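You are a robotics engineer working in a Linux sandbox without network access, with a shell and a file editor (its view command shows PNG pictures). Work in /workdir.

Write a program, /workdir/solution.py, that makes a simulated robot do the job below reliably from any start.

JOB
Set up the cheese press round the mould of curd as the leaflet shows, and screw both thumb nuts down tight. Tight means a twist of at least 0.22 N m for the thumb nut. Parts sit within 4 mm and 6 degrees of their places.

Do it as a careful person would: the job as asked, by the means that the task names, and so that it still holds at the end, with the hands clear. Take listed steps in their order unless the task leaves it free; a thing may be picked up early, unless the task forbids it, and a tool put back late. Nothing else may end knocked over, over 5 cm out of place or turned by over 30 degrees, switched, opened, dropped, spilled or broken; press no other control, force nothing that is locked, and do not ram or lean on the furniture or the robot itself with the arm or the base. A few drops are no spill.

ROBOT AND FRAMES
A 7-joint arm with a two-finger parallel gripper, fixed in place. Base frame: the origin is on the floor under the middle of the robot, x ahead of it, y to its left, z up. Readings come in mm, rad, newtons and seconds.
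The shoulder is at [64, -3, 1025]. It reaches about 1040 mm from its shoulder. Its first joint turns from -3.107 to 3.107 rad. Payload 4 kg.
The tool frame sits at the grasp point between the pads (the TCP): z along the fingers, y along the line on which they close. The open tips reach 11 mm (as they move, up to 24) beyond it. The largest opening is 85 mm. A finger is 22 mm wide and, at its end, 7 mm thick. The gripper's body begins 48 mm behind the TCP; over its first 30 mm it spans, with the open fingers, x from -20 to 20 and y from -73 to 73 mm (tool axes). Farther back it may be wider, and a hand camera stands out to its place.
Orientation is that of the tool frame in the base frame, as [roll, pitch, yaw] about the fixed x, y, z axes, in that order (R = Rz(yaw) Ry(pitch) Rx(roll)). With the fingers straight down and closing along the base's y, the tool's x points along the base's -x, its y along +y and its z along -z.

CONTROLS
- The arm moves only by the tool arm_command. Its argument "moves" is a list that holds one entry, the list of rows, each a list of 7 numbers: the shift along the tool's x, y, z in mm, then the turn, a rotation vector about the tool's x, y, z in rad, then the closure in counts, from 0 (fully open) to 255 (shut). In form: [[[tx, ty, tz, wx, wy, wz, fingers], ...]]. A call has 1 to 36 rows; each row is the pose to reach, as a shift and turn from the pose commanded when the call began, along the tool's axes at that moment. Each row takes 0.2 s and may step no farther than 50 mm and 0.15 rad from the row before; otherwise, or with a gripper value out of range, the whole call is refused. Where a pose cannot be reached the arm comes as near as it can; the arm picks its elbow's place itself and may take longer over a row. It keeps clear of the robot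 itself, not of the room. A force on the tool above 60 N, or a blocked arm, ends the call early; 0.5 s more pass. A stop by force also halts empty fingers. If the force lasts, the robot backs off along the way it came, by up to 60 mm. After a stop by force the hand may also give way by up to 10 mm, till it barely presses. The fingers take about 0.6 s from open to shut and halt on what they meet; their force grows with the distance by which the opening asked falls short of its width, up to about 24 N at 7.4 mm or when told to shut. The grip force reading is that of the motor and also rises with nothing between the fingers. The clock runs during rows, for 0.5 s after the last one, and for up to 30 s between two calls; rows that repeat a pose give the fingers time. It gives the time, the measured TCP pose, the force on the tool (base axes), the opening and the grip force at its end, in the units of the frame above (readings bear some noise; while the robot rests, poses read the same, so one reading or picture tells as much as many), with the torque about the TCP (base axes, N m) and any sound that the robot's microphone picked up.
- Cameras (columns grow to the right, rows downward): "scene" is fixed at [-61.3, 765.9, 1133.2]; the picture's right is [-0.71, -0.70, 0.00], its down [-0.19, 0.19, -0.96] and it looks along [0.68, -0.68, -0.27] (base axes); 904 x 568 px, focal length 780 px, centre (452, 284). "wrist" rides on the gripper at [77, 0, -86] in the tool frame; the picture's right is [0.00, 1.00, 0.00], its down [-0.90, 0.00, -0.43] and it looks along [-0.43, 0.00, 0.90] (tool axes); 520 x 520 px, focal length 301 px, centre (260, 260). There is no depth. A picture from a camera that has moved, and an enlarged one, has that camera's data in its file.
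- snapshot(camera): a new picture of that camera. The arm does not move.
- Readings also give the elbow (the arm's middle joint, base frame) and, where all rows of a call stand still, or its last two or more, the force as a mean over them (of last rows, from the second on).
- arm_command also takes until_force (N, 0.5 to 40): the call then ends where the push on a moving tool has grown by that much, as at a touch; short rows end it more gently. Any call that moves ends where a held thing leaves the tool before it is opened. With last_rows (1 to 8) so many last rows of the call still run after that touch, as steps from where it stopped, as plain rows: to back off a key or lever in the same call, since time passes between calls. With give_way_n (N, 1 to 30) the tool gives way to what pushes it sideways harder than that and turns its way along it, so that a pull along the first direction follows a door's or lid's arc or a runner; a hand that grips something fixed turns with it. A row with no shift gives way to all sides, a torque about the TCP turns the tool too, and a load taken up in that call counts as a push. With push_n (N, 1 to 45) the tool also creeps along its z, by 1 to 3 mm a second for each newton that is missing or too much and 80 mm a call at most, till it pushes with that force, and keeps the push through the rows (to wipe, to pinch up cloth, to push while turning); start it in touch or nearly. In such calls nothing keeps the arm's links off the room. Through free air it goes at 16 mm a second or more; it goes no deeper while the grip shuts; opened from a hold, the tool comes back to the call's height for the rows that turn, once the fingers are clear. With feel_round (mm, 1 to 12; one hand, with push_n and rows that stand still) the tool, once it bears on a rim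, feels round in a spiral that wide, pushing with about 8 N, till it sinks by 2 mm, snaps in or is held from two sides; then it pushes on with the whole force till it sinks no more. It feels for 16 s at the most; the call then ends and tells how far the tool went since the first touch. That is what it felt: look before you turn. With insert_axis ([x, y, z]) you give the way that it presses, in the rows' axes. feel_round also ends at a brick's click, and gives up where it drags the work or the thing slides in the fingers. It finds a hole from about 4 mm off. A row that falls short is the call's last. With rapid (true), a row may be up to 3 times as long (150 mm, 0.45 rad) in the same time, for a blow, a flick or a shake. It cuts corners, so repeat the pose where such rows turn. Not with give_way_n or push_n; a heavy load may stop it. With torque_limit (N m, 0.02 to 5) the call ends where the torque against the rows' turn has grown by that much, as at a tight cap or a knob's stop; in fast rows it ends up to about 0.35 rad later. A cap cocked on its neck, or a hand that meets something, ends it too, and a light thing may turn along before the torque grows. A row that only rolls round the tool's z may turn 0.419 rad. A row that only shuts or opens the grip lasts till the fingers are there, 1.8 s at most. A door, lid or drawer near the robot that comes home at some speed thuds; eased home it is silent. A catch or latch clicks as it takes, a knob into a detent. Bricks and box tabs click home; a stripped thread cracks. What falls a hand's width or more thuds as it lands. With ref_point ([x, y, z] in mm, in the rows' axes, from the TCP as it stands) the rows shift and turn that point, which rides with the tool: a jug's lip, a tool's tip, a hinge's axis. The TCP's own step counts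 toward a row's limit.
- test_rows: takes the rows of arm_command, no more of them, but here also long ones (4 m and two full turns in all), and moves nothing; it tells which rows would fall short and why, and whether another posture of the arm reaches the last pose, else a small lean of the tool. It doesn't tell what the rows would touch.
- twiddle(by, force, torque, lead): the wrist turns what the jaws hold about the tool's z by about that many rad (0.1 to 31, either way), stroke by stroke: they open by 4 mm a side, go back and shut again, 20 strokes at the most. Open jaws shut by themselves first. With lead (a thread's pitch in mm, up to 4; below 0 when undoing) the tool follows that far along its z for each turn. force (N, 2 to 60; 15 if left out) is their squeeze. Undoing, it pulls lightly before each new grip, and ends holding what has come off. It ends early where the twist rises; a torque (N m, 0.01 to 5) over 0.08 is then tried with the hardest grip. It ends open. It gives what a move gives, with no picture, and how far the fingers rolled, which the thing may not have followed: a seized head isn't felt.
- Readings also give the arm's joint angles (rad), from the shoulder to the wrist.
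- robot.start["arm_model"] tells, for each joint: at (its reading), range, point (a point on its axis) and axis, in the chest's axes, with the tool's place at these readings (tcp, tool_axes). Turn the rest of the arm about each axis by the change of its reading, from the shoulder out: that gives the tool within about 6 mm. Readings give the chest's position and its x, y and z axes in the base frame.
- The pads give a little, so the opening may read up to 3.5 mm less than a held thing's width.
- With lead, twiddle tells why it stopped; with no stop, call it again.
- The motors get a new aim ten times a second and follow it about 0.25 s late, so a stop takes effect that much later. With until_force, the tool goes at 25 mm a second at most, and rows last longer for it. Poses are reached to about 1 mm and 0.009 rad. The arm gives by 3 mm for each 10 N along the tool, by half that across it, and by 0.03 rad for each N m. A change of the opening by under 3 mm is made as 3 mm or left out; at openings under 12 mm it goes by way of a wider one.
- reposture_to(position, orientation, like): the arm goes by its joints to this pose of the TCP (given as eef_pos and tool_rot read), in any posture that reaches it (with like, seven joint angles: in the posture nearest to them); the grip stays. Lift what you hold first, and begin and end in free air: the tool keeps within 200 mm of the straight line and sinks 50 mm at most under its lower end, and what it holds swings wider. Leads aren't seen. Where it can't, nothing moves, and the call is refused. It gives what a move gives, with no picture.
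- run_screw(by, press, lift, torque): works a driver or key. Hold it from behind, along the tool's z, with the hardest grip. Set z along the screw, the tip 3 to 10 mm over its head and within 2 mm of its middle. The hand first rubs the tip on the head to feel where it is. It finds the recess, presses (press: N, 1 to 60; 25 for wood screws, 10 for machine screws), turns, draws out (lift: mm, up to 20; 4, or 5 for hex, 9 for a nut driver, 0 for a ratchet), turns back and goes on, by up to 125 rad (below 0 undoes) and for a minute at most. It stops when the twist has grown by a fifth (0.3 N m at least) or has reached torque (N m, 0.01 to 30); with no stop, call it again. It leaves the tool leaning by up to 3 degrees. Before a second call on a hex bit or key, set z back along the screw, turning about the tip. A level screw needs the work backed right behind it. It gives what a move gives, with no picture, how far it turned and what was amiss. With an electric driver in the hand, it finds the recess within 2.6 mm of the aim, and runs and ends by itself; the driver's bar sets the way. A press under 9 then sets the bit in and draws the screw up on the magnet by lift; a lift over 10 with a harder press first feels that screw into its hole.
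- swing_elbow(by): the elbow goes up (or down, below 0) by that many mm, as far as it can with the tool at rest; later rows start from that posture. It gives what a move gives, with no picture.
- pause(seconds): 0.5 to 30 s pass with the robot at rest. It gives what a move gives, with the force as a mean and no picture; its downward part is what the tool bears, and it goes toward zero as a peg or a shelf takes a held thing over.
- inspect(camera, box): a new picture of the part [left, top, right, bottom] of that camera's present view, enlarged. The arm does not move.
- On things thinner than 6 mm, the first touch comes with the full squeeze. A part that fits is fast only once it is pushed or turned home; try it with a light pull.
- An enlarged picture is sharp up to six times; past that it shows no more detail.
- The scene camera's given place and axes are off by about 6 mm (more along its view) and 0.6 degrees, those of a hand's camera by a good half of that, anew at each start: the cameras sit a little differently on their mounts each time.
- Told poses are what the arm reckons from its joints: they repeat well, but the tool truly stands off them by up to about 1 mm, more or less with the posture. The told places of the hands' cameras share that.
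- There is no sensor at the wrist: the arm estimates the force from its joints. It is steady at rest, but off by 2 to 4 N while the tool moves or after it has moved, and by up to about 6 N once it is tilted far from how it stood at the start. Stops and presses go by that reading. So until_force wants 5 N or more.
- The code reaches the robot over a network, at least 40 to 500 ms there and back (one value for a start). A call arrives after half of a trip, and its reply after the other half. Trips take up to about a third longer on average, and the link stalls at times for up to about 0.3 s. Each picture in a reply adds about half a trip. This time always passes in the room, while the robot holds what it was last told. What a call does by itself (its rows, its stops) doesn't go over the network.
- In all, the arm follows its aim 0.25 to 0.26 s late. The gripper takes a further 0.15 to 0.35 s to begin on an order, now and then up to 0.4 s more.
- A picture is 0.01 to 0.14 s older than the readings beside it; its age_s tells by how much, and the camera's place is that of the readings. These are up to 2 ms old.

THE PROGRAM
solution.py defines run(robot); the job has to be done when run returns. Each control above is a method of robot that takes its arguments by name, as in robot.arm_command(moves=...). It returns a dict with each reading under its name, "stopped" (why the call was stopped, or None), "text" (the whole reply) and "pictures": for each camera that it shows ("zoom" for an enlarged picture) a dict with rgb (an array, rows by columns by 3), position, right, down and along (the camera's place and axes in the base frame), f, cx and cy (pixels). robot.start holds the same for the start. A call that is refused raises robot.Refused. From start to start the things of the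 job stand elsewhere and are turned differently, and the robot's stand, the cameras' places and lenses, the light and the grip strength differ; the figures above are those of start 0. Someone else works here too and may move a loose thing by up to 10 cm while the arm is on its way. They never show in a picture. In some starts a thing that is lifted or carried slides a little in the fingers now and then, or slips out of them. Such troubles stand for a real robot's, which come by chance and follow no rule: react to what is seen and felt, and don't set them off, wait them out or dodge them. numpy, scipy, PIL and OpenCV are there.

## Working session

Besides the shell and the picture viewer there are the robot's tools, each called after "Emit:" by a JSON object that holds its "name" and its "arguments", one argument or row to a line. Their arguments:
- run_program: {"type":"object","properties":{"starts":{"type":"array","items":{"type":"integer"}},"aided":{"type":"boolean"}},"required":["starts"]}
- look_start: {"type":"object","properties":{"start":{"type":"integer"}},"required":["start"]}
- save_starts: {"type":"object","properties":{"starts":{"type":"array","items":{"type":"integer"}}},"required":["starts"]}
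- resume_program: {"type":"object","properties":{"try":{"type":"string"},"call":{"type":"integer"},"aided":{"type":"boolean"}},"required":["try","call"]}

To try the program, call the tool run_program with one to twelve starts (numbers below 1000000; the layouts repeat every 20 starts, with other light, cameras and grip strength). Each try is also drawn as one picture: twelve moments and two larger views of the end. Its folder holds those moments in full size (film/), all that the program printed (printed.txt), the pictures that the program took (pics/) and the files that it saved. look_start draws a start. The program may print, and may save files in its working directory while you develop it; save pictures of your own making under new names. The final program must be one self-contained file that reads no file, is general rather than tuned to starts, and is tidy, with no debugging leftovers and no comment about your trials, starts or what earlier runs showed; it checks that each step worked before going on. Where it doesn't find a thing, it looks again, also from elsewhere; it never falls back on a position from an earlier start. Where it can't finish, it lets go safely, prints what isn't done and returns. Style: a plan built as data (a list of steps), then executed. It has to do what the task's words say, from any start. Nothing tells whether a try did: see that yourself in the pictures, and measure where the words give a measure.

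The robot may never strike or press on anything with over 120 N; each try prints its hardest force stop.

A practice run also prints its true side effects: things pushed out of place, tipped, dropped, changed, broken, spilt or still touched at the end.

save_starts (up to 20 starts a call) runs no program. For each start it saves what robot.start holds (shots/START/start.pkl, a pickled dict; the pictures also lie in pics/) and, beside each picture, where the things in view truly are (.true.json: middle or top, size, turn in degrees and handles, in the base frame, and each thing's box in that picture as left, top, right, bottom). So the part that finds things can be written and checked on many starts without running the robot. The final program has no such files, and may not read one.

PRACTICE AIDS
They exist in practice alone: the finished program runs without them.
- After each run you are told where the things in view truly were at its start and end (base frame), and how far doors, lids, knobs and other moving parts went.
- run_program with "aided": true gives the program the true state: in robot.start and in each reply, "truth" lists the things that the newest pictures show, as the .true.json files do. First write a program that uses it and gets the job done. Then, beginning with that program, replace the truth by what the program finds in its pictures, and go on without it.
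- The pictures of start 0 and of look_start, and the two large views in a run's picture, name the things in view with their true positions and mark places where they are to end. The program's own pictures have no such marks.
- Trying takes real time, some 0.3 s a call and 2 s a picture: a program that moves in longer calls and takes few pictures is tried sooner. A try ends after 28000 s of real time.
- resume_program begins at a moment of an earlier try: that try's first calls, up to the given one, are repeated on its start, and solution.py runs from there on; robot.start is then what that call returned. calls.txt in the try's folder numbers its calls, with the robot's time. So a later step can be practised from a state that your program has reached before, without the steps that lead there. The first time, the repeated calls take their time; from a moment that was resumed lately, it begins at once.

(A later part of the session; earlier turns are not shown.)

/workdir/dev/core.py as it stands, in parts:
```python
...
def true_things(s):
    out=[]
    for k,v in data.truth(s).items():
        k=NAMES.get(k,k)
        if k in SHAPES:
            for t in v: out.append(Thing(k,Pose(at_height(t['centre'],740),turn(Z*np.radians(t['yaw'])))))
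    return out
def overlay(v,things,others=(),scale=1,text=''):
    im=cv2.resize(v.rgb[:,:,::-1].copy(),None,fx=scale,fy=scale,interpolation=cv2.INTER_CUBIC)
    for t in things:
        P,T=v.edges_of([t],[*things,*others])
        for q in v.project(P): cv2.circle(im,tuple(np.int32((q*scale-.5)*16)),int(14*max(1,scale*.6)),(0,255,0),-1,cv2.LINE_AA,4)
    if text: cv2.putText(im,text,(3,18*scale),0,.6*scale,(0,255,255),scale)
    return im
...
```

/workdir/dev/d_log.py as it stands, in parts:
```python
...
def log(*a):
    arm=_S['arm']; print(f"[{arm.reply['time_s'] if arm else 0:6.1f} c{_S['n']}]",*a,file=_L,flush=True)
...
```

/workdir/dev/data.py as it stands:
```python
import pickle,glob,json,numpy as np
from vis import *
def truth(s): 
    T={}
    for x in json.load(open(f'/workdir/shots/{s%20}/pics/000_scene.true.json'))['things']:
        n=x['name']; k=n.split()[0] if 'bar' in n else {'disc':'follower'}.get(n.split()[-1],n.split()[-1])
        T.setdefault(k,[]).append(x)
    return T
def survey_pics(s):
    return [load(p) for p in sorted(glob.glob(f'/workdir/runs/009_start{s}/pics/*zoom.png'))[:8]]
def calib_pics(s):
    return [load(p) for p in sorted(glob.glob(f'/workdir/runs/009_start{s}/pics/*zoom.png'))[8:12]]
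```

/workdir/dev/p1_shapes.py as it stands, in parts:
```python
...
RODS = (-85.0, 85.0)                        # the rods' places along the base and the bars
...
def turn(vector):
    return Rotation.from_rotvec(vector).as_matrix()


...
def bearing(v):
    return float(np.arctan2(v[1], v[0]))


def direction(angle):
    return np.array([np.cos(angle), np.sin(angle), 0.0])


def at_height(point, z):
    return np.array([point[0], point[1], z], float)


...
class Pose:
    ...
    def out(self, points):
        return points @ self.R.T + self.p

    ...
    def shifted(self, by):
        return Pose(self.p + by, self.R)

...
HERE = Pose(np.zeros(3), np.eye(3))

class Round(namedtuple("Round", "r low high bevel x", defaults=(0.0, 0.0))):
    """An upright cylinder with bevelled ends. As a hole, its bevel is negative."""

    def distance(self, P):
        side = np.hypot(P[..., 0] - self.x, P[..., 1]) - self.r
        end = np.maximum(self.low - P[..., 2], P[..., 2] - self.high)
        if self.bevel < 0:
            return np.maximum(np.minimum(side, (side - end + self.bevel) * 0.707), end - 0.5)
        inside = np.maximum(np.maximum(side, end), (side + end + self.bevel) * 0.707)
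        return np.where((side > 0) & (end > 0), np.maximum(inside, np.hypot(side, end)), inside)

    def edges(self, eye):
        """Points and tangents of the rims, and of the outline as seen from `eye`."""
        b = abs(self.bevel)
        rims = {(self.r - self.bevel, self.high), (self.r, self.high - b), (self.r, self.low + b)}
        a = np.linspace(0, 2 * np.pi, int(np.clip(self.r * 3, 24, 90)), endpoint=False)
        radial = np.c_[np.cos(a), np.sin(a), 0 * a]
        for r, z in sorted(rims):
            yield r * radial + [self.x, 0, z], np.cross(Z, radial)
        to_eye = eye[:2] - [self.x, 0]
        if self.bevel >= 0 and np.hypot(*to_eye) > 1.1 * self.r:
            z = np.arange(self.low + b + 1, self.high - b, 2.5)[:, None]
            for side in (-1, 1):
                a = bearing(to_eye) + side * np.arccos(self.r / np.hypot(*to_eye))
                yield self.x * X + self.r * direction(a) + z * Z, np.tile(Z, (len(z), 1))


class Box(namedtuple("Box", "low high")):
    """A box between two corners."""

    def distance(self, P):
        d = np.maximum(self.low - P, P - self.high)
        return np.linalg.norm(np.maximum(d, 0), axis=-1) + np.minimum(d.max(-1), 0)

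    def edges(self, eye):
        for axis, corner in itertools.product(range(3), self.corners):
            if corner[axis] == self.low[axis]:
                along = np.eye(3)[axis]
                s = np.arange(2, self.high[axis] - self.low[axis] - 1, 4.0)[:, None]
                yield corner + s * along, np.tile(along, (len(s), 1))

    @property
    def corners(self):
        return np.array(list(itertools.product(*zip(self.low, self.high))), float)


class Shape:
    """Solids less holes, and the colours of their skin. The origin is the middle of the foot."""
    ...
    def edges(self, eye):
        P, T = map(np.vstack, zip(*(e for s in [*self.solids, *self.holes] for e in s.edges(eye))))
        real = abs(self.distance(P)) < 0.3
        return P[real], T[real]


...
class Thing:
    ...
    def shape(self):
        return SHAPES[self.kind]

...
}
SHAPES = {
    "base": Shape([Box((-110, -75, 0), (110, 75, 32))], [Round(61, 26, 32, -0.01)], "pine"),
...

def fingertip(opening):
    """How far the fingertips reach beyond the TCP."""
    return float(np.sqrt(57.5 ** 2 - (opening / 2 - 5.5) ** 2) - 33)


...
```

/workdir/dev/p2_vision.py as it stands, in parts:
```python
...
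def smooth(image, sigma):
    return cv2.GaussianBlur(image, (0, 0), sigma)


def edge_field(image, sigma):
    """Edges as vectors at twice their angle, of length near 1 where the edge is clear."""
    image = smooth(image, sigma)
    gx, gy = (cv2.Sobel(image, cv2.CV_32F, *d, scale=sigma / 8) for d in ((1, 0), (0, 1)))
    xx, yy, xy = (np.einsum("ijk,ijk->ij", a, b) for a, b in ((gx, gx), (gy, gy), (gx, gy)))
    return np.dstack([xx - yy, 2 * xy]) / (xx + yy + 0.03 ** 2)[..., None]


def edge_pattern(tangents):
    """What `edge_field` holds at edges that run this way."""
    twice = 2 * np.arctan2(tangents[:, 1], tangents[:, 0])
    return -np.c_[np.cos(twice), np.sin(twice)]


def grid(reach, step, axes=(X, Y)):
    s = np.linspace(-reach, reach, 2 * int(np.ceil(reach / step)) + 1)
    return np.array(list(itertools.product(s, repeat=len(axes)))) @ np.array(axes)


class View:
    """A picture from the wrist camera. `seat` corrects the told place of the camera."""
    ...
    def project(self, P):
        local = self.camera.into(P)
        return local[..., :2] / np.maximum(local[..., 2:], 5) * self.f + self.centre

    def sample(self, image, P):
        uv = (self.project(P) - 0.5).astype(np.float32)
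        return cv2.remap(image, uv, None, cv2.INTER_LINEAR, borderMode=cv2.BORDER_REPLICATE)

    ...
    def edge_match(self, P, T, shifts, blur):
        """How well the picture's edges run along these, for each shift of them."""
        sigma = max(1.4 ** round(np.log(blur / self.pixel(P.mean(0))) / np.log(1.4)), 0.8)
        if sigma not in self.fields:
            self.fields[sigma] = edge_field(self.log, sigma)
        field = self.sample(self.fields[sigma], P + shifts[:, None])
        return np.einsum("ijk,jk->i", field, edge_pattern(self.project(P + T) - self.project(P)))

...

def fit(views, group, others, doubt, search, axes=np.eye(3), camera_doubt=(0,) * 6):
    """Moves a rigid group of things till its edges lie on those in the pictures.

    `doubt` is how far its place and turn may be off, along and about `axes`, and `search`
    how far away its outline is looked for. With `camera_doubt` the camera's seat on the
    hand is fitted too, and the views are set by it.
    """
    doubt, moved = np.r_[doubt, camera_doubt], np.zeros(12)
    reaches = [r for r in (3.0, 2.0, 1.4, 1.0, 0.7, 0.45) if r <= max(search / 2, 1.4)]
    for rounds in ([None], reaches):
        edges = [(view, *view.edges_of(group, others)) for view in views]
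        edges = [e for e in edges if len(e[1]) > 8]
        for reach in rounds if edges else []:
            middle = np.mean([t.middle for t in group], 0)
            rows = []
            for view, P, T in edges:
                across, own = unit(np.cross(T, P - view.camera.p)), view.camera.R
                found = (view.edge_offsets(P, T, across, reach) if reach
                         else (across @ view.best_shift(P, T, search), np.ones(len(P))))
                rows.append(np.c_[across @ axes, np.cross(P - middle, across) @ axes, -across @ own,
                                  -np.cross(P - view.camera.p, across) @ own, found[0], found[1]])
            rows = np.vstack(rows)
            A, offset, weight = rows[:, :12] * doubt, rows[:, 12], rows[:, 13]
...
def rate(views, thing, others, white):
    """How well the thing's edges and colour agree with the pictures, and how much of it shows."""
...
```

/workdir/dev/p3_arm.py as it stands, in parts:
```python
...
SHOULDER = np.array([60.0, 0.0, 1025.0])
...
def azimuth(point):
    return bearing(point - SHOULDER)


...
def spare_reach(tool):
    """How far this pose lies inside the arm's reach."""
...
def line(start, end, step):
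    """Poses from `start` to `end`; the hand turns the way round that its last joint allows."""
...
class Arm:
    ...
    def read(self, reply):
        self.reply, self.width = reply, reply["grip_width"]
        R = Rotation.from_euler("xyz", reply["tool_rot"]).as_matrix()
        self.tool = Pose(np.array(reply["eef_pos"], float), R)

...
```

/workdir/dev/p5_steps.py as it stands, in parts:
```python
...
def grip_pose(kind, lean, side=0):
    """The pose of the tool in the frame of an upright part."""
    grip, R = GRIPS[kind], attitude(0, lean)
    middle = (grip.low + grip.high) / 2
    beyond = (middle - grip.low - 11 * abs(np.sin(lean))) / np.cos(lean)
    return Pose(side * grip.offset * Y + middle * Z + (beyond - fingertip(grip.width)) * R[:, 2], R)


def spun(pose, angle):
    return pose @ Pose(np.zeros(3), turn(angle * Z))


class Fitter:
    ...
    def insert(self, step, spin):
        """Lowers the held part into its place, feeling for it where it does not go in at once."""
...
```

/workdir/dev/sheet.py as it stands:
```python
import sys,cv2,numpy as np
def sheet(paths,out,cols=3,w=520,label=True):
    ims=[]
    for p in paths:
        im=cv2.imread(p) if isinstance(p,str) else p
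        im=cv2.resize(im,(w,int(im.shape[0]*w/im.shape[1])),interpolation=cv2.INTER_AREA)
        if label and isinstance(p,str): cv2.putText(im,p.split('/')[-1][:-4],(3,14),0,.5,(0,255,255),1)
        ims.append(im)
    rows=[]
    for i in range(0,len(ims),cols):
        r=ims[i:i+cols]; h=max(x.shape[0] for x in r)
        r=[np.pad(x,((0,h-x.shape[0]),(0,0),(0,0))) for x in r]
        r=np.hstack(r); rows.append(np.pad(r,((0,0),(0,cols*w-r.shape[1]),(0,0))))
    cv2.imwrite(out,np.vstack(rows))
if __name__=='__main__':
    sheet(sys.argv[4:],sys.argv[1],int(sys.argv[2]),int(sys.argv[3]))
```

```bash
cd /workdir; cat > dev/showfit.py <<'E'
import sys; sys.path.insert(0,'/workdir/dev')
from core import *
def rec_view(r):
    rgb=cv2.imdecode(r['jpg'],1); R=r['cam'][1]
    pic=dict(rgb=rgb,f=r['f'],cx=r['c'][0],cy=r['c'][1],position=r['cam'][0],right=R[:,0],down=R[:,1],along=R[:,2])
    return View(pic,Pose(*r['tool']),r['w'],HERE)
def TT(l): return [Thing(k,Pose(p,R)) for k,p,R in l]
def load(run): return pickle.load(open(f'/workdir/runs/{run}/log.pkl','rb'))
if __name__=='__main__':
    ims=[]; w=int(sys.argv[2])
    for a in sys.argv[3:]:
        run,ns=a.split(':'); L=load(run)
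        for n in ns.split(','):
            raw=n.endswith('r'); n=int(n.rstrip('r'))
            r=L['fits'][n]; v=rec_view(r)
            ims.append(overlay(v,[] if raw else TT(r['after']),TT(r['others']),text=f"{run} {n} {r['step']}"))
    sheet(ims,'/workdir/v/f.png',int(sys.argv[1]),w)
E
python3 dev/showfit.py 3 520 011_start0:39,27,26 011_start3:2,9,5
```

```text
(no output)
```

View /workdir/v/f.png

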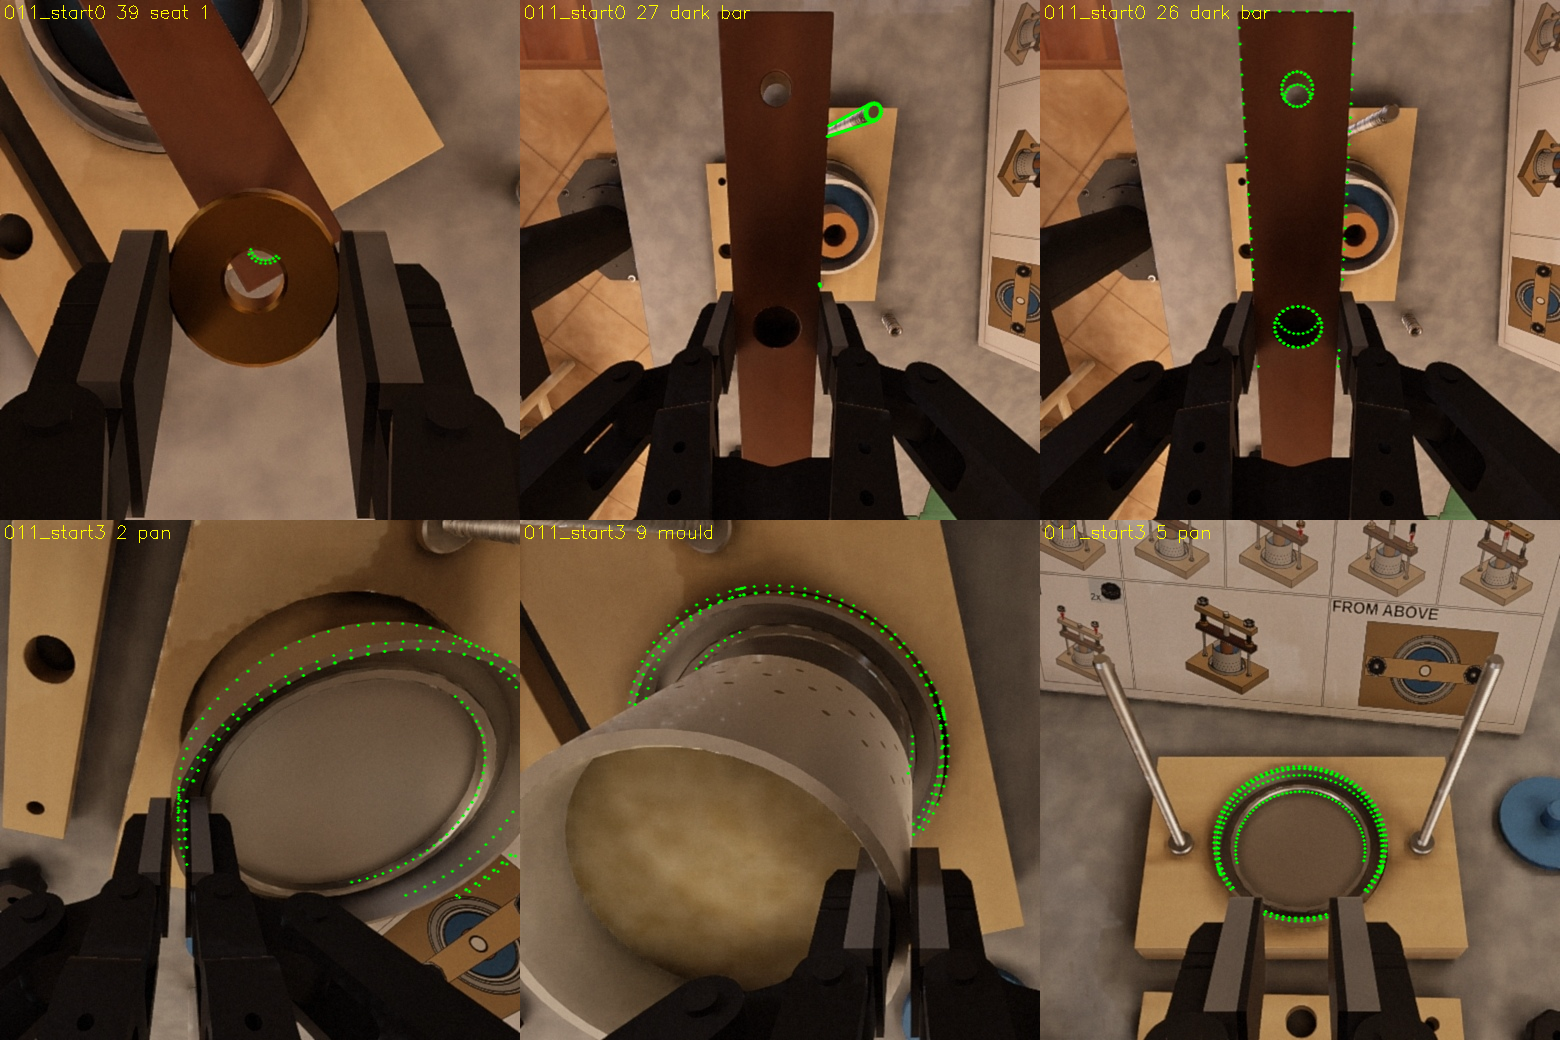

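```bash
cd /workdir; python3 dev/showfit.py 2 780 011_start0:1r,1,5r,9
```

```text
(no output)
```

View /workdir/v/f.png

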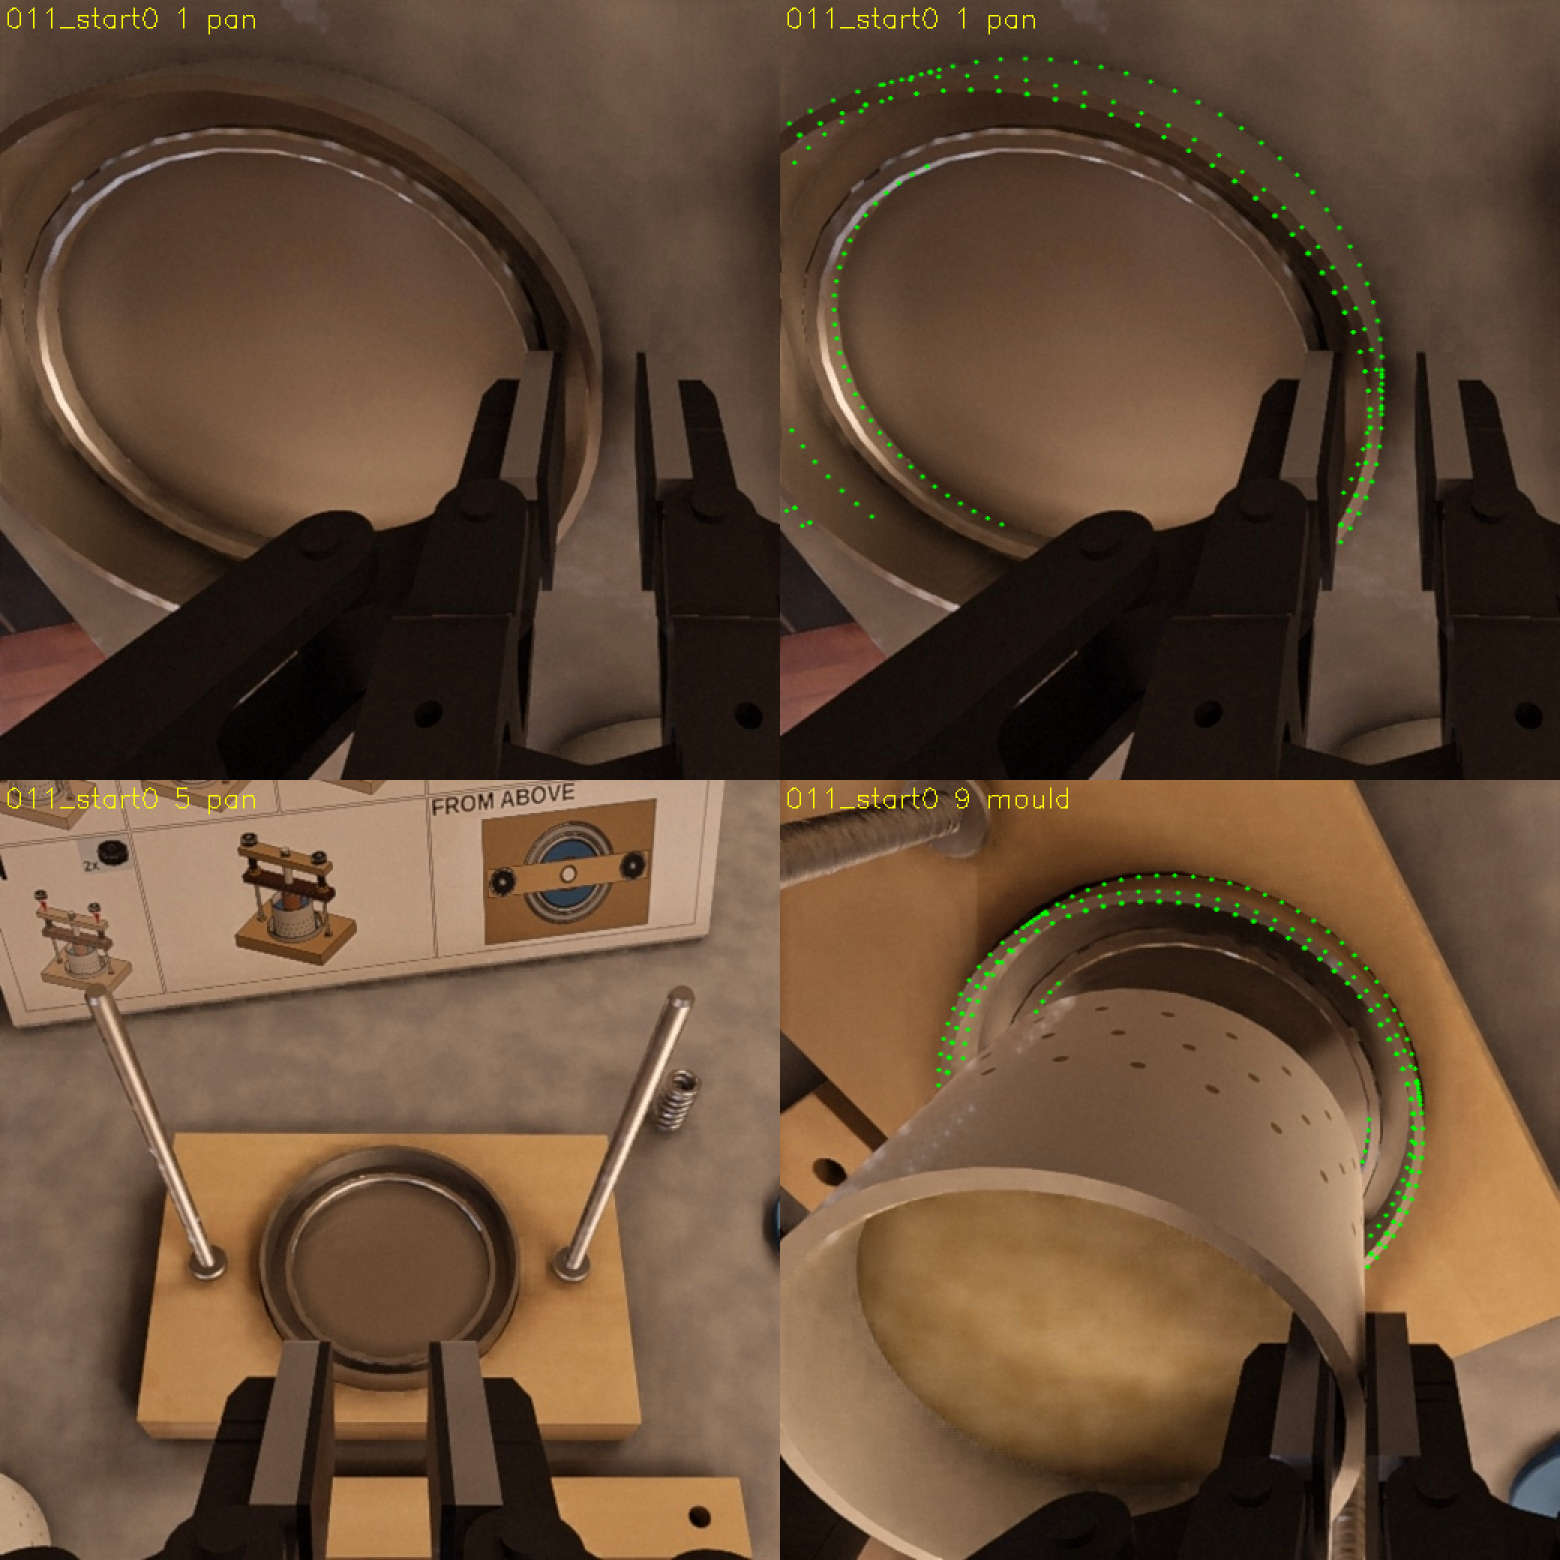

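```bash
cd /workdir; cat > dev/t8.py <<'E'
from showfit import *
import matplotlib; matplotlib.use('Agg'); import matplotlib.pyplot as plt
def hough(items,rs,zs):
    H=np.zeros((len(zs),len(rs))); 
    a=np.linspace(0,2*np.pi,180,endpoint=False); rad=np.c_[np.cos(a),np.sin(a),0*a]; T=np.cross(Z,rad)
    for v,pose in items:
        g=smooth(v.log,0.6); gx,gy=(cv2.Sobel(g,cv2.CV_32F,*d,scale=1/8) for d in((1,0),(0,1)))
        xx,yy,xy=(np.einsum("ijk,ijk->ij",p,q) for p,q in((gx,gx),(gy,gy),(gx,gy))); F=np.dstack([xx-yy,2*xy])/(xx+yy+0.05**2)[...,None]*v.free[...,None]
        for i,z in enumerate(zs):
            P=pose.out(rs[:,None,None]*rad+z*Z); Tw=T@pose.R.T
            pat=edge_pattern(v.project(P[len(rs)//2]+Tw)-v.project(P[len(rs)//2]))
            H[i]+=np.einsum('ijk,jk->i',v.sample(F,P),pat)
    return H
fig,ax=plt.subplots(2,1,figsize=(14,11))
for k,(kind,rs,zs) in enumerate([('pan',np.arange(42,63,.1),np.arange(-2,22,.2)),('mould',np.arange(38,48,.1),np.arange(44,76,.2))]):
    items=[]
    for s in range(4):
        L=load(f'011_start{s}')
        for r in L['fits']:
            if r['after'][0][0]==kind and 'confirm' in r['who']: items.append((rec_view(r),TT(r['after'])[0].pose))
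    ax[k].imshow(hough(items,rs,zs),origin='lower',extent=[rs[0],rs[-1],zs[0],zs[-1]],aspect='auto'); ax[k].grid(alpha=.3)
plt.tight_layout(); plt.savefig('/workdir/v/h.png',dpi=80)
E
cd dev; python3 t8.py
```

```text
Traceback (most recent call last):
  File "/workdir/dev/t8.py", line 2, in <module>
    import matplotlib; matplotlib.use('Agg'); import matplotlib.pyplot as plt
    ^^^^^^^^^^^^^^^^^
ModuleNotFoundError: No module named 'matplotlib'
```

View /workdir/v/h.png

```text
The path /workdir/v/h.png does not exist. Please provide a valid path.
```

```bash
cd /workdir/dev; python3 - <<'E'
s=open('t8.py').read()
s=s.replace("import matplotlib; matplotlib.use('Agg'); import matplotlib.pyplot as plt\n","").replace("fig,ax=plt.subplots(2,1,figsize=(14,11))","ims=[]")
s=s[:s.index("    ax[k].imshow")]+'''    H=hough(items,rs,zs); im=cv2.applyColorMap(np.uint8(np.clip(H/H.max(),0,1)*255)[::-1],cv2.COLORMAP_JET); im=cv2.resize(im,(1200,450))
    for r in range(int(rs[0]),int(rs[-1])+1): x=int((r-rs[0]+.05)/(len(rs)*.1)*1200); cv2.line(im,(x,440),(x,450),(255,255,255)); cv2.putText(im,str(r),(x-10,435),0,.5,(255,255,255))
    for z in range(int(zs[0]),int(zs[-1])+1,2): y=450-int((z-zs[0]+.1)/(len(zs)*.2)*450); cv2.putText(im,str(z),(0,y+5),0,.5,(255,255,255))
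    ims.append(im)
    i,j=np.nonzero((H==ndimage.maximum_filter(H,7))&(H>.4*H.max())); print(kind,[(round(rs[b],1),round(zs[a],1),round(H[a,b]/H.max(),2)) for a,b in zip(i,j)])
cv2.imwrite('/workdir/v/h.png',np.vstack(ims))
'''
open('t8.py','w').write(s)
E
python3 t8.py | sed 's/np.float64//g'
```

```text
pan [((59.2), (-2.0), (0.62)), ((61.5), (-2.0), (0.49)), ((53.1), (-1.4), (0.63)), ((62.3), (-1.2), (0.48)), ((57.6), (-0.8), (0.56)), ((48.9), (-0.4), (0.84)), ((51.6), (-0.0), (0.67)), ((59.8), (0.2), (0.65)), ((62.0), (0.4), (0.47)), ((60.2), (1.6), (0.61)), ((54.5), (1.8), (0.58)), ((49.5), (2.8), (0.9)), ((53.2), (2.8), (0.58)), ((57.0), (4.0), (0.67)), ((45.8), (5.2), (0.81)), ((50.3), (5.2), (0.89)), ((42.1), (5.8), (0.6)), ((56.4), (6.4), (0.66)), ((49.9), (7.4), (1.0)), ((42.0), (7.8), (0.61)), ((46.1), (8.2), (0.93)), ((47.1), (8.8), (0.84)), ((62.9), (10.4), (0.45)), ((47.3), (10.8), (0.8)), ((43.4), (11.4), (0.68)), ((43.5), (13.0), (0.65)), ((45.2), (14.2), (0.67)), ((44.4), (15.0), (0.67)), ((43.8), (15.4), (0.67)), ((57.9), (17.8), (0.85)), ((60.1), (17.8), (0.69)), ((57.7), (21.4), (0.59)), ((54.5), (21.8), (0.47))]
mould [((45.4), (44.0), (0.54)), ((45.4), (47.6), (0.48)), ((38.0), (48.6), (0.5)), ((40.6), (49.6), (0.68)), ((39.8), (52.4), (0.68)), ((38.0), (56.6), (0.6)), ((39.0), (58.6), (0.63)), ((39.2), (62.8), (0.64)), ((45.0), (71.8), (1.0)), ((41.9), (72.0), (0.88)), ((42.6), (74.2), (0.64)), ((39.0), (75.8), (0.42)), ((42.4), (75.8), (0.65))]
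```

View /workdir/v/h.png

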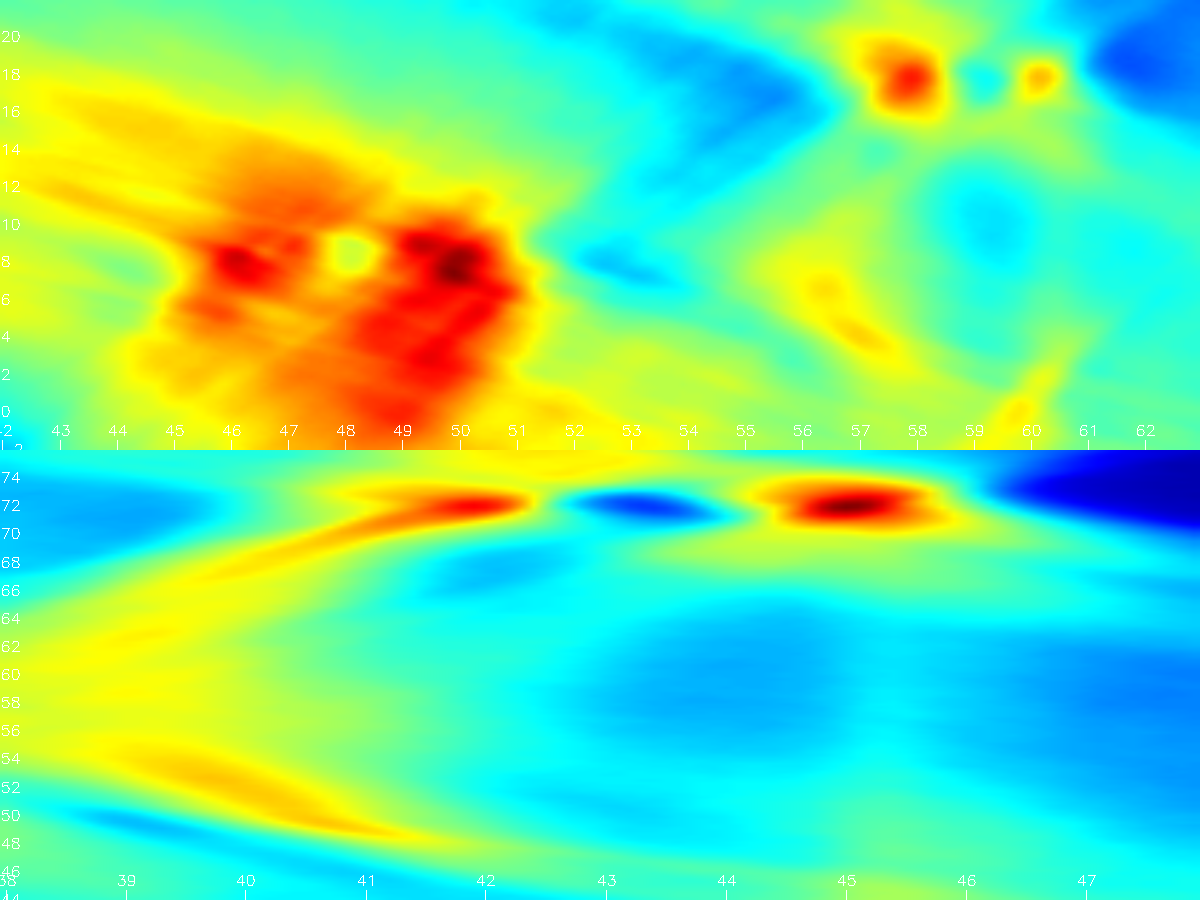

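```bash
cd /workdir/dev; cat > t9.py <<'E'
from core import *
for s in range(20):
    b=[t for t in true_things(s) if t.kind=='base']
    if not b: print(s,data.truth(s).keys()); continue
    b=b[0]
    if np.linalg.norm(b.pose.p[:2]-SHOULDER[:2])<630: continue
    print(s,b.pose.p[:2],round(np.degrees(bearing(b.pose.R[:,0]))),round(np.linalg.norm(b.pose.p[:2]-SHOULDER[:2])))
    for kind in ('dark bar',):
      for spin in (0,np.pi):
        print('   ',kind,round(spin),[round(spare_reach(spun(Pose(at_height(b.pose.p,964),b.pose.R),spin)@grip_pose(kind,l))) for l in (-.4,-.3,-.15,0,.1,.2,.3,.42,.55,.7)])
    for x in RODS:
        p=at_height(b.pose.out(x*X),962); print('    nut',[round(spare_reach(Pose(p,turn(azimuth(p)*Z))@grip_pose('nut',l))) for l in (0,.05,.1,.15,.2,.3)])
E
python3 t9.py
```

```text
1 [649. 269.] -101 648
    dark bar 0 [93, 76, 50, 25, 7, -18, -27, -47, -67, -89]
    dark bar 3 [-44, -27, -2, 25, 42, 59, 76, 97, 118, 140]
    nut [-25, -10, 5, 21, 37, 69]
    nut [65, 80, 95, 110, 126, 158]
3 [672. 153.] -89 631
    dark bar 0 [63, 58, 49, 40, 33, 25, 18, 9, 0, -28]
    dark bar 3 [11, 18, 29, 40, 46, 52, 58, 65, 71, 77]
    nut [16, 31, 47, 62, 78, 110]
    nut [51, 66, 81, 96, 112, 144]
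4 [687. 240.] -81 671
    dark bar 0 [24, 19, 11, 3, -4, -11, -18, -26, -35, -45]
    dark bar 3 [-25, -18, -7, 3, 8, 14, 19, 25, 31, 36]
    nut [-19, -4, 11, 27, 43, 75]
    nut [13, 28, 43, 59, 74, 107]
5 [647. 268.] -104 645
    dark bar 0 [101, 82, 54, 27, 8, -19, -29, -50, -71, -94]
    dark bar 3 [-46, -29, -1, 27, 45, 64, 82, 104, 127, 152]
    nut [-26, -11, 4, 20, 36, 68]
    nut [70, 85, 100, 115, 131, 163]
6 [706. 161.] 103 666
    dark bar 0 [3, 4, 6, 8, 8, 8, 7, 6, 5, 3]
    dark bar 3 [7, 7, 8, 8, 7, 6, 4, 2, 0, -4]
    nut [3, 18, 33, 49, 65, 97]
    nut [0, 15, 31, 46, 62, 94]
7 [663. 281.] -93 665
    dark bar 0 [63, 49, 29, 8, -6, -20, -35, -51, -68, -86]
    dark bar 3 [-48, -35, -13, 8, 22, 36, 49, 65, 82, 99]
    nut [-34, -18, -3, 13, 29, 61]
    nut [40, 55, 70, 85, 101, 133]
14 [723. 190.] -89 690
    dark bar 0 [14, 7, -3, -14, -23, -31, -39, -49, -60, -71]
    dark bar 3 [-48, -39, -27, -14, -7, 0, 7, 15, 23, 31]
    nut [-40, -25, -10, 6, 22, 54]
    nut [0, 15, 31, 46, 62, 94]
17 [703.  93.] -87 650
    dark bar 0 [30, 29, 26, 23, 20, 16, 12, 8, 3, -3]
    dark bar 3 [9, 12, 18, 23, 25, 27, 29, 30, 32, 32]
    nut [9, 24, 40, 55, 71, 103]
    nut [23, 38, 54, 69, 85, 117]
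```

```bash
cd /workdir/dev; python3 - <<'E'
import re
s=open('p1_shapes.py').read()
a=s.index('class Round('); b=s.index('class Box(')
s=s[:a]+'''class Round(namedtuple("Round", "r low high bevel bore x", defaults=(0.0, 0.0, 0.0))):
    """An upright cylinder or tube with bevelled ends."""

    def distance(self, P):
        out = np.hypot(P[..., 0] - self.x, P[..., 1])
        side = np.maximum(out - self.r, self.bore - out) if self.bore else out - self.r
        end = np.maximum(self.low - P[..., 2], P[..., 2] - self.high)
        inside = np.maximum(np.maximum(side, end), (side + end + self.bevel) * 0.707)
        return np.where((side > 0) & (end > 0), np.maximum(inside, np.hypot(side, end)), inside)

    def edges(self, eye=None):
        """Points and tangents of the rims, and of the outline as seen from `eye`."""
        b, rims = self.bevel, set()
        for r, top in [(self.r, self.r - b)] + [(self.bore, self.bore + b)] * bool(self.bore):
            rims |= {(top, self.high), (r, self.high - b), (r, self.low + b)}
        for r, z in sorted(rims):
            a = np.linspace(0, 2 * np.pi, int(np.clip(r * 3, 24, 90)), endpoint=False)
            radial = np.c_[np.cos(a), np.sin(a), 0 * a]
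            yield r * radial + [self.x, 0, z], np.cross(Z, radial)
        if eye is not None and np.hypot(*eye[:2]) > 1.1 * self.r:
            z = np.arange(self.low + b + 1, self.high - b, 2.5)[:, None]
            for side in (-1, 1):
                a = bearing(eye) + side * np.arccos(self.r / np.hypot(*eye[:2]))
                yield self.r * direction(a) + z * Z, np.tile(Z, (len(z), 1))


'''+s[b:]
s=s.replace('''        P, T = map(np.vstack, zip(*(e for s in [*self.solids, *self.holes] for e in s.edges(eye))))
''','''        edges = itertools.chain(*(s.edges(eye) for s in self.solids), *(h.edges() for h in self.holes))
        P, T = map(np.vstack, zip(*edges))
''')
a=s.index('SHAPES = {'); b=s.index('def fingertip')
s=s[:a]+'''ROD_HOLES = [Round(4.8, -0.25, 18.25, x=x) for x in RODS]
SHAPES = {
    "base": Shape([Box((-110, -75, 0), (110, 75, 32))], [Round(61, 26, 32.25)], "pine"),
    "rod": Shape([Round(4, 0, 179, 0.8)], [], "steel"),
    "pan": Shape([Round(60, 0, 18, 0, 58), Round(50, 3, 9, 1, 46), Round(58.5, 0, 4)], [], "steel"),
    "mould": Shape([Round(45, 0, 72, 0, 42), Round(42.5, 0, 49)], [], "white", "curd"),
    "follower": Shape([Round(40, 0, 8, 0.8), Round(9, 6, 26, 2)], [], "blue"),
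    "block": Shape([Round(20, 0, 40, 0.8, 9.6)], [], "beech"),
    "dark bar": Shape([Box((-105, -17, 0), (105, 17, 18))], ROD_HOLES + [Round(9.5, 8, 18.25)], "walnut"),
    "post": Shape([Round(9, 0, 85, 0.8)], [], "white"),
    "seat": Shape([Round(14, 0, 10, 0.8, 4.8)], [], "brass"),
    "spring": Shape([Round(9.2, 0, 36, 1.2, 6)], [], "coil"),
    "pale bar": Shape([Box((-105, -17, 0), (105, 17, 16))],
                      [hole._replace(high=16.25) for hole in ROD_HOLES] + [Round(10.5, -0.25, 16.25)], "pine"),
    "nut": Shape([Round(17.3, 6, 20, 1.5), Round(9, 0, 7)], [Round(4, -0.25, 20.25)], "black"),
}


'''+s[b:]
open('p1_shapes.py','w').write(s)

s=open('p2_vision.py').read()
s=s.replace('''def fit(views, group, others, doubt, search, axes=np.eye(3), camera_doubt=(0,) * 6):''','''def fit(views, group, others, doubt, search, frame=None, camera_doubt=(0,) * 6):''')
s=s.replace('''    `doubt` is how far its place and turn may be off, along and about `axes`, and `search`
    how far away its outline is looked for. With `camera_doubt` the camera's seat on the
    hand is fitted too, and the views are set by it.
    """
''','''    `doubt` is how far its place and turn may be off, along and about the axes of `frame`,
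    and `search` how far away its outline is looked for. With `camera_doubt` the camera's
    seat on the hand is fitted too, and the views are set by it.
    """
    frame = frame or HERE.shifted(np.mean([t.middle for t in group], 0))
    middle, axes = frame.p, frame.R
''')
s=s.replace('''            middle = np.mean([t.middle for t in group], 0)
            rows = []''','''            rows = []''')
s=s.replace("reaches = [r for r in (3.0, 2.0, 1.4, 1.0, 0.7, 0.45) if r <= max(search / 2, 1.4)]","reaches = [r for r in (3.0, 2.0, 1.4, 1.0, 0.7, 0.45) if r <= max(search / 2, 1.0)]")
open('p2_vision.py','w').write(s)
E
cat > t10.py <<'E'
from showfit import *
# pan / mould in hand with pivot at the grip; guides by group fit
for s in range(4):
    L=load(f'011_start{s}')
    for n,r in enumerate(L['fits']):
        if 'sight' not in r['who']: continue
        v=rec_view(r); g=TT(r['group']); o=TT(r['others']); k=g[0].kind
        T={'base':'press base','follower':'disc','dark bar':'dark','pale bar':'pale','spring':'coil','rod':'press base'}.get(k,k)
        def err(t):
            c=min([x for x in r['truth'] if T in x['name']],key=lambda x:np.linalg.norm(x['centre']-t.middle))
            if k=='rod': return min((t.middle-c['centre']-sg*85*direction(np.radians(c['yaw'])) for sg in(1,-1)),key=np.linalg.norm)[:2],0
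            return (t.middle-c['centre'])[:2+(k!='base')],c['tilt']
        if r['search']==8:
            old=TT(r['after'])[0]
            wall=k in('pan','mould')
            fit([v],g,o,[3,.3,3,.04 if wall else .005,.06,.04 if wall else 0 if g[0].shape.round else .005],8,Pose(v.tool.out(Z*15),v.tool.R))
            print(s,n,k,'hand',*err(g[0]),'tilt',round(np.degrees(g[0].pose.tilt),1),'%.2f'%rate([v],g[0],o,L['white']).edges,'old',err(old)[0])
        else:
            press=[t for t in g+o if np.linalg.norm((t.middle-g[0].middle)[:2])<180 and t.pose.p[2]>745 or t.kind=='base']
            held=o[-1]; press=[t for t in press if t is not held]
            fit([v],press,o,[3,3,0,0,0,0],5); e1=err(g[-1])[0]
            fit([v],g,o,[.5,.5,0,0,0,0],1.5)
            print(s,n,k,'    guide',e1,err(g[-1])[0],'%.2f'%rate([v],g[-1],o,L['white']).edges,'old',err(TT(r['after'])[-1])[0])
E
python3 t10.py
```

```text
0 2 pan hand [-1.06 -0.06  0.58] 1 tilt 1.4 0.69 old [-1.11  0.12  1.29]
0 3 base     guide [-0.5  -0.51] [-0.5  -0.43] 0.84 old [-0.51 -0.3 ]
0 8 mould hand [-0.34  0.26 -0.85] 1 tilt 0.6 0.72 old [-0.15  0.21 -0.76]
0 9 pan     guide [-0.15  0.29  0.  ] [-0.08  0.29  0.  ] 0.72 old [-0.34  0.15  0.  ]
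0 14 follower hand [ 0.63  0.02 -0.64] 0 tilt 0.1 0.79 old [ 0.61  0.1  -0.69]
0 15 mould     guide [-0.67 -0.14 -0.  ] [-0.32  0.05 -0.  ] 0.75 old [ 0.08  0.33 -0.  ]
0 20 block hand [1.01 0.71 0.07] 1 tilt 0.4 0.76 old [1.05 0.8  0.1 ]
0 21 follower     guide [-0.7  -0.69 -0.  ] [-0.58 -0.42 -0.  ] 0.63 old [ 0.39 -0.09 -0.  ]
0 26 dark bar hand [ 0.66  0.57 -0.49] 1 tilt 0.5 0.36 old [-0.06  0.59 -0.25]
0 27 rod     guide [0.51 0.  ] [0.44 0.22] 0.50 old [-0.52  0.19]
0 32 post hand [0.93 0.17 0.4 ] 0 tilt 0.1 0.29 old [ 0.55  0.69 -0.25]
0 33 dark bar     guide [-0.18  0.31 -0.  ] [ 0.39  0.5  -0.  ] 0.78 old [ 0.52  0.72 -0.  ]
0 38 seat hand [ 0.34 -0.38 -0.26] 0 tilt 0.2 0.56 old [-0.16 -0.01 -0.26]
0 39 rod     guide [-0.67  0.03] [-0.7   0.01] 0.35 old [-0.31 -0.32]
1 2 pan hand [ 1.   -0.22  2.12] 6 tilt 2.7 0.65 old [2.76 1.61 2.39]
1 3 base     guide [ 0.2  -0.08] [ 0.25 -0.12] 0.85 old [ 0.26 -0.11]
1 8 mould hand [ 0.86 -0.11 -0.75] 1 tilt 1.0 0.77 old [ 1.37 -0.29 -0.84]
1 9 pan     guide [0.19 0.24 0.  ] [0.34 0.28 0.  ] 0.76 old [0.49 0.02 0.  ]
1 14 follower hand [ 0.87 -0.68 -0.76] 0 tilt 0.2 0.77 old [ 0.85 -0.65 -0.81]
1 15 mould     guide [1.04 0.19 0.  ] [0.97 0.31 0.  ] 0.83 old [0.86 0.38 0.  ]
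1 20 block hand [ 0.78  0.26 -0.01] 0 tilt 0.2 0.78 old [ 0.78  0.26 -0.01]
1 21 follower     guide [-0.11 -0.46  0.  ] [ 0.12 -0.21  0.  ] 0.77 old [ 0.15 -0.11  0.  ]
1 26 dark bar hand [-0.16  0.28 -0.31] 0 tilt 0.4 0.69 old [0.11 0.18 0.15]
1 27 rod     guide [0.46 0.55] [0.47 0.46] 0.49 old [0.29 0.16]
1 32 post hand [ 1.17 -0.09 -0.48] 0 tilt 0.2 0.64 old [ 1.29 -0.1  -0.22]
1 33 dark bar     guide [ 0.18  0.37 -0.  ] [ 0.35  0.23 -0.  ] 0.73 old [ 0.4   0.08 -0.  ]
1 38 seat hand [-0.44  0.36 -0.4 ] 0 tilt 0.3 0.65 old [ 0.3   0.53 -0.01]
1 39 rod     guide [0.2  0.46] [0.18 0.44] 0.11 old [-0.44  0.2 ]
2 2 pan hand [-0.82  0.67 -1.47] 0 tilt 0.8 0.73 old [-0.83  0.78 -1.54]
2 3 base     guide [1.32 1.14] [1.32 1.17] 0.77 old [1.39 1.28]
2 8 mould hand [-0.02  0.54  0.16] 1 tilt 1.5 0.47 old [-0.42  0.42 -0.82]
2 9 pan     guide [ 1.77  0.61 -0.  ] [ 1.83  0.69 -0.  ] 0.67 old [ 1.72  0.58 -0.  ]
2 14 follower hand [ 2.65 -0.42  2.61] 0 tilt 1.4 0.43 old [1.56 0.33 0.4 ]
2 15 mould     guide [ 0.69  0.96 -0.  ] [ 1.15  0.8  -0.  ] 0.81 old [ 1.29  0.77 -0.  ]
2 20 block hand [1.76 0.7  0.53] 0 tilt 0.0 0.78 old [1.78 0.66 0.55]
2 21 follower     guide [ 2.19  0.36 -0.  ] [ 2.08  0.26 -0.  ] 0.71 old [ 2.04  0.25 -0.  ]
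2 26 dark bar hand [ 0.13  1.14 -0.2 ] 0 tilt 0.6 0.42 old [ 0.75  1.21 -0.12]
2 27 rod     guide [1.95 0.55] [1.89 0.72] 0.41 old [0.87 0.37]
2 32 post hand [ 1.47  0.91 -0.22] 0 tilt 0.2 0.55 old [ 1.49  0.96 -0.17]
2 33 dark bar     guide [ 0.67  0.62 -0.  ] [ 1.38  0.67 -0.  ] 0.67 old [ 2.02  1.22 -0.  ]
2 38 seat hand [0.85 1.46 0.03] 2 tilt 0.2 0.75 old [0.96 1.45 0.12]
2 39 rod     guide [0.48 0.64] [0.47 0.65] 0.02 old [ 3.15 -0.37]
3 2 pan hand [ 1.91  0.5  -0.48] 3 tilt 1.4 0.67 old [ 1.97  0.12 -0.46]
3 3 base     guide [-0.35  1.11] [-0.36  1.07] 0.81 old [-0.35  0.92]
3 8 mould hand [-1.78  0.35 -0.05] 1 tilt 1.1 0.65 old [-1.99  0.39  0.4 ]
3 9 pan     guide [-0.55  0.26 -0.  ] [-0.68  0.19 -0.  ] 0.71 old [ 1.76  2.86 -0.  ]
3 10 mould hand [-1.16  0.44  1.53] 1 tilt 0.6 0.77 old [-1.45  0.35  0.81]
3 11 pan     guide [ 1.13  2.95 -0.  ] [ 1.36  2.9  -0.  ] 0.52 old [ 1.63  3.36 -0.  ]
```

```bash
cd /workdir/dev; cat > t11.py <<'E'
from showfit import *
ims=[]
for s,n in[(0,26),(0,32),(2,14),(2,8),(1,2),(3,11)]:
    L=load(f'011_start{s}'); r=L['fits'][n]; v=rec_view(r); o=TT(r['others'])
    for search in(2,4,8):
        g=TT(r['group']); k=g[0].kind; wall=k in('pan','mould')
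        if r['search']==8: fit([v],g,o,[3,.3,3,.04 if wall else .005,.06,.04 if wall else 0 if g[0].shape.round else .005],search,Pose(v.tool.out(Z*15),v.tool.R))
        else: fit([v],g,o,[3,3,0,0,0,0],search)
        print(s,n,k,search,(g[0].middle-TT(r['group'])[0].middle)@v.tool.R,round(np.degrees(g[0].pose.tilt),1),rate([v],g[0],o,L['white']).edges)
    ims.append(overlay(v,g,o,text=f'{s} {n}'))
sheet(ims,'/workdir/v/f.png',3,520)
E
python3 t11.py
```

```text
0 26 dark bar 2 [ 0.06 -0.08  0.28] 0.3 0.37573163845256424
0 26 dark bar 4 [ 0.26 -0.08  0.73] 0.5 0.35720525185538105
0 26 dark bar 8 [ 0.26 -0.08  0.71] 0.5 0.3550271292600673
0 32 post 2 [-0.52 -0.06 -0.35] 0.0 0.3022588792566614
0 32 post 4 [-0.58 -0.09 -0.57] 0.1 0.29965026931917793
0 32 post 8 [-0.55 -0.08 -0.6 ] 0.1 0.2939185167022126
2 14 follower 2 [ 1.27 -0.03 -0.07] 0.6 0.2894282363572541
2 14 follower 4 [ 2.59 -0.15  2.55] 1.4 0.4326423245676425
2 14 follower 8 [ 2.55 -0.15  2.59] 1.4 0.4340709937153199
2 8 mould 2 [0.65 0.58 1.96] 1.1 0.4701464978612802
2 8 mould 4 [0.63 0.62 1.81] 1.2 0.4754591928342581
2 8 mould 8 [ 0.9   0.71 -0.37] 1.5 0.47107042265371196
1 2 pan 2 [ 0.07 -0.45  1.94] 1.8 0.40884094835305285
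1 2 pan 4 [-1.72 -0.57  1.64] 1.6 0.4543072194344171
1 2 pan 8 [-8.32 -0.98 -0.12] 2.7 0.6466034367327401
3 11 pan 2 [-0.18 -0.1  -0.  ] 0.0 0.5342246096148074
3 11 pan 4 [-0.44 -0.13 -0.  ] 0.0 0.5293083691466659
3 11 pan 8 [0.97 1.37 0.01] 0.0 0.5282907624706906
```

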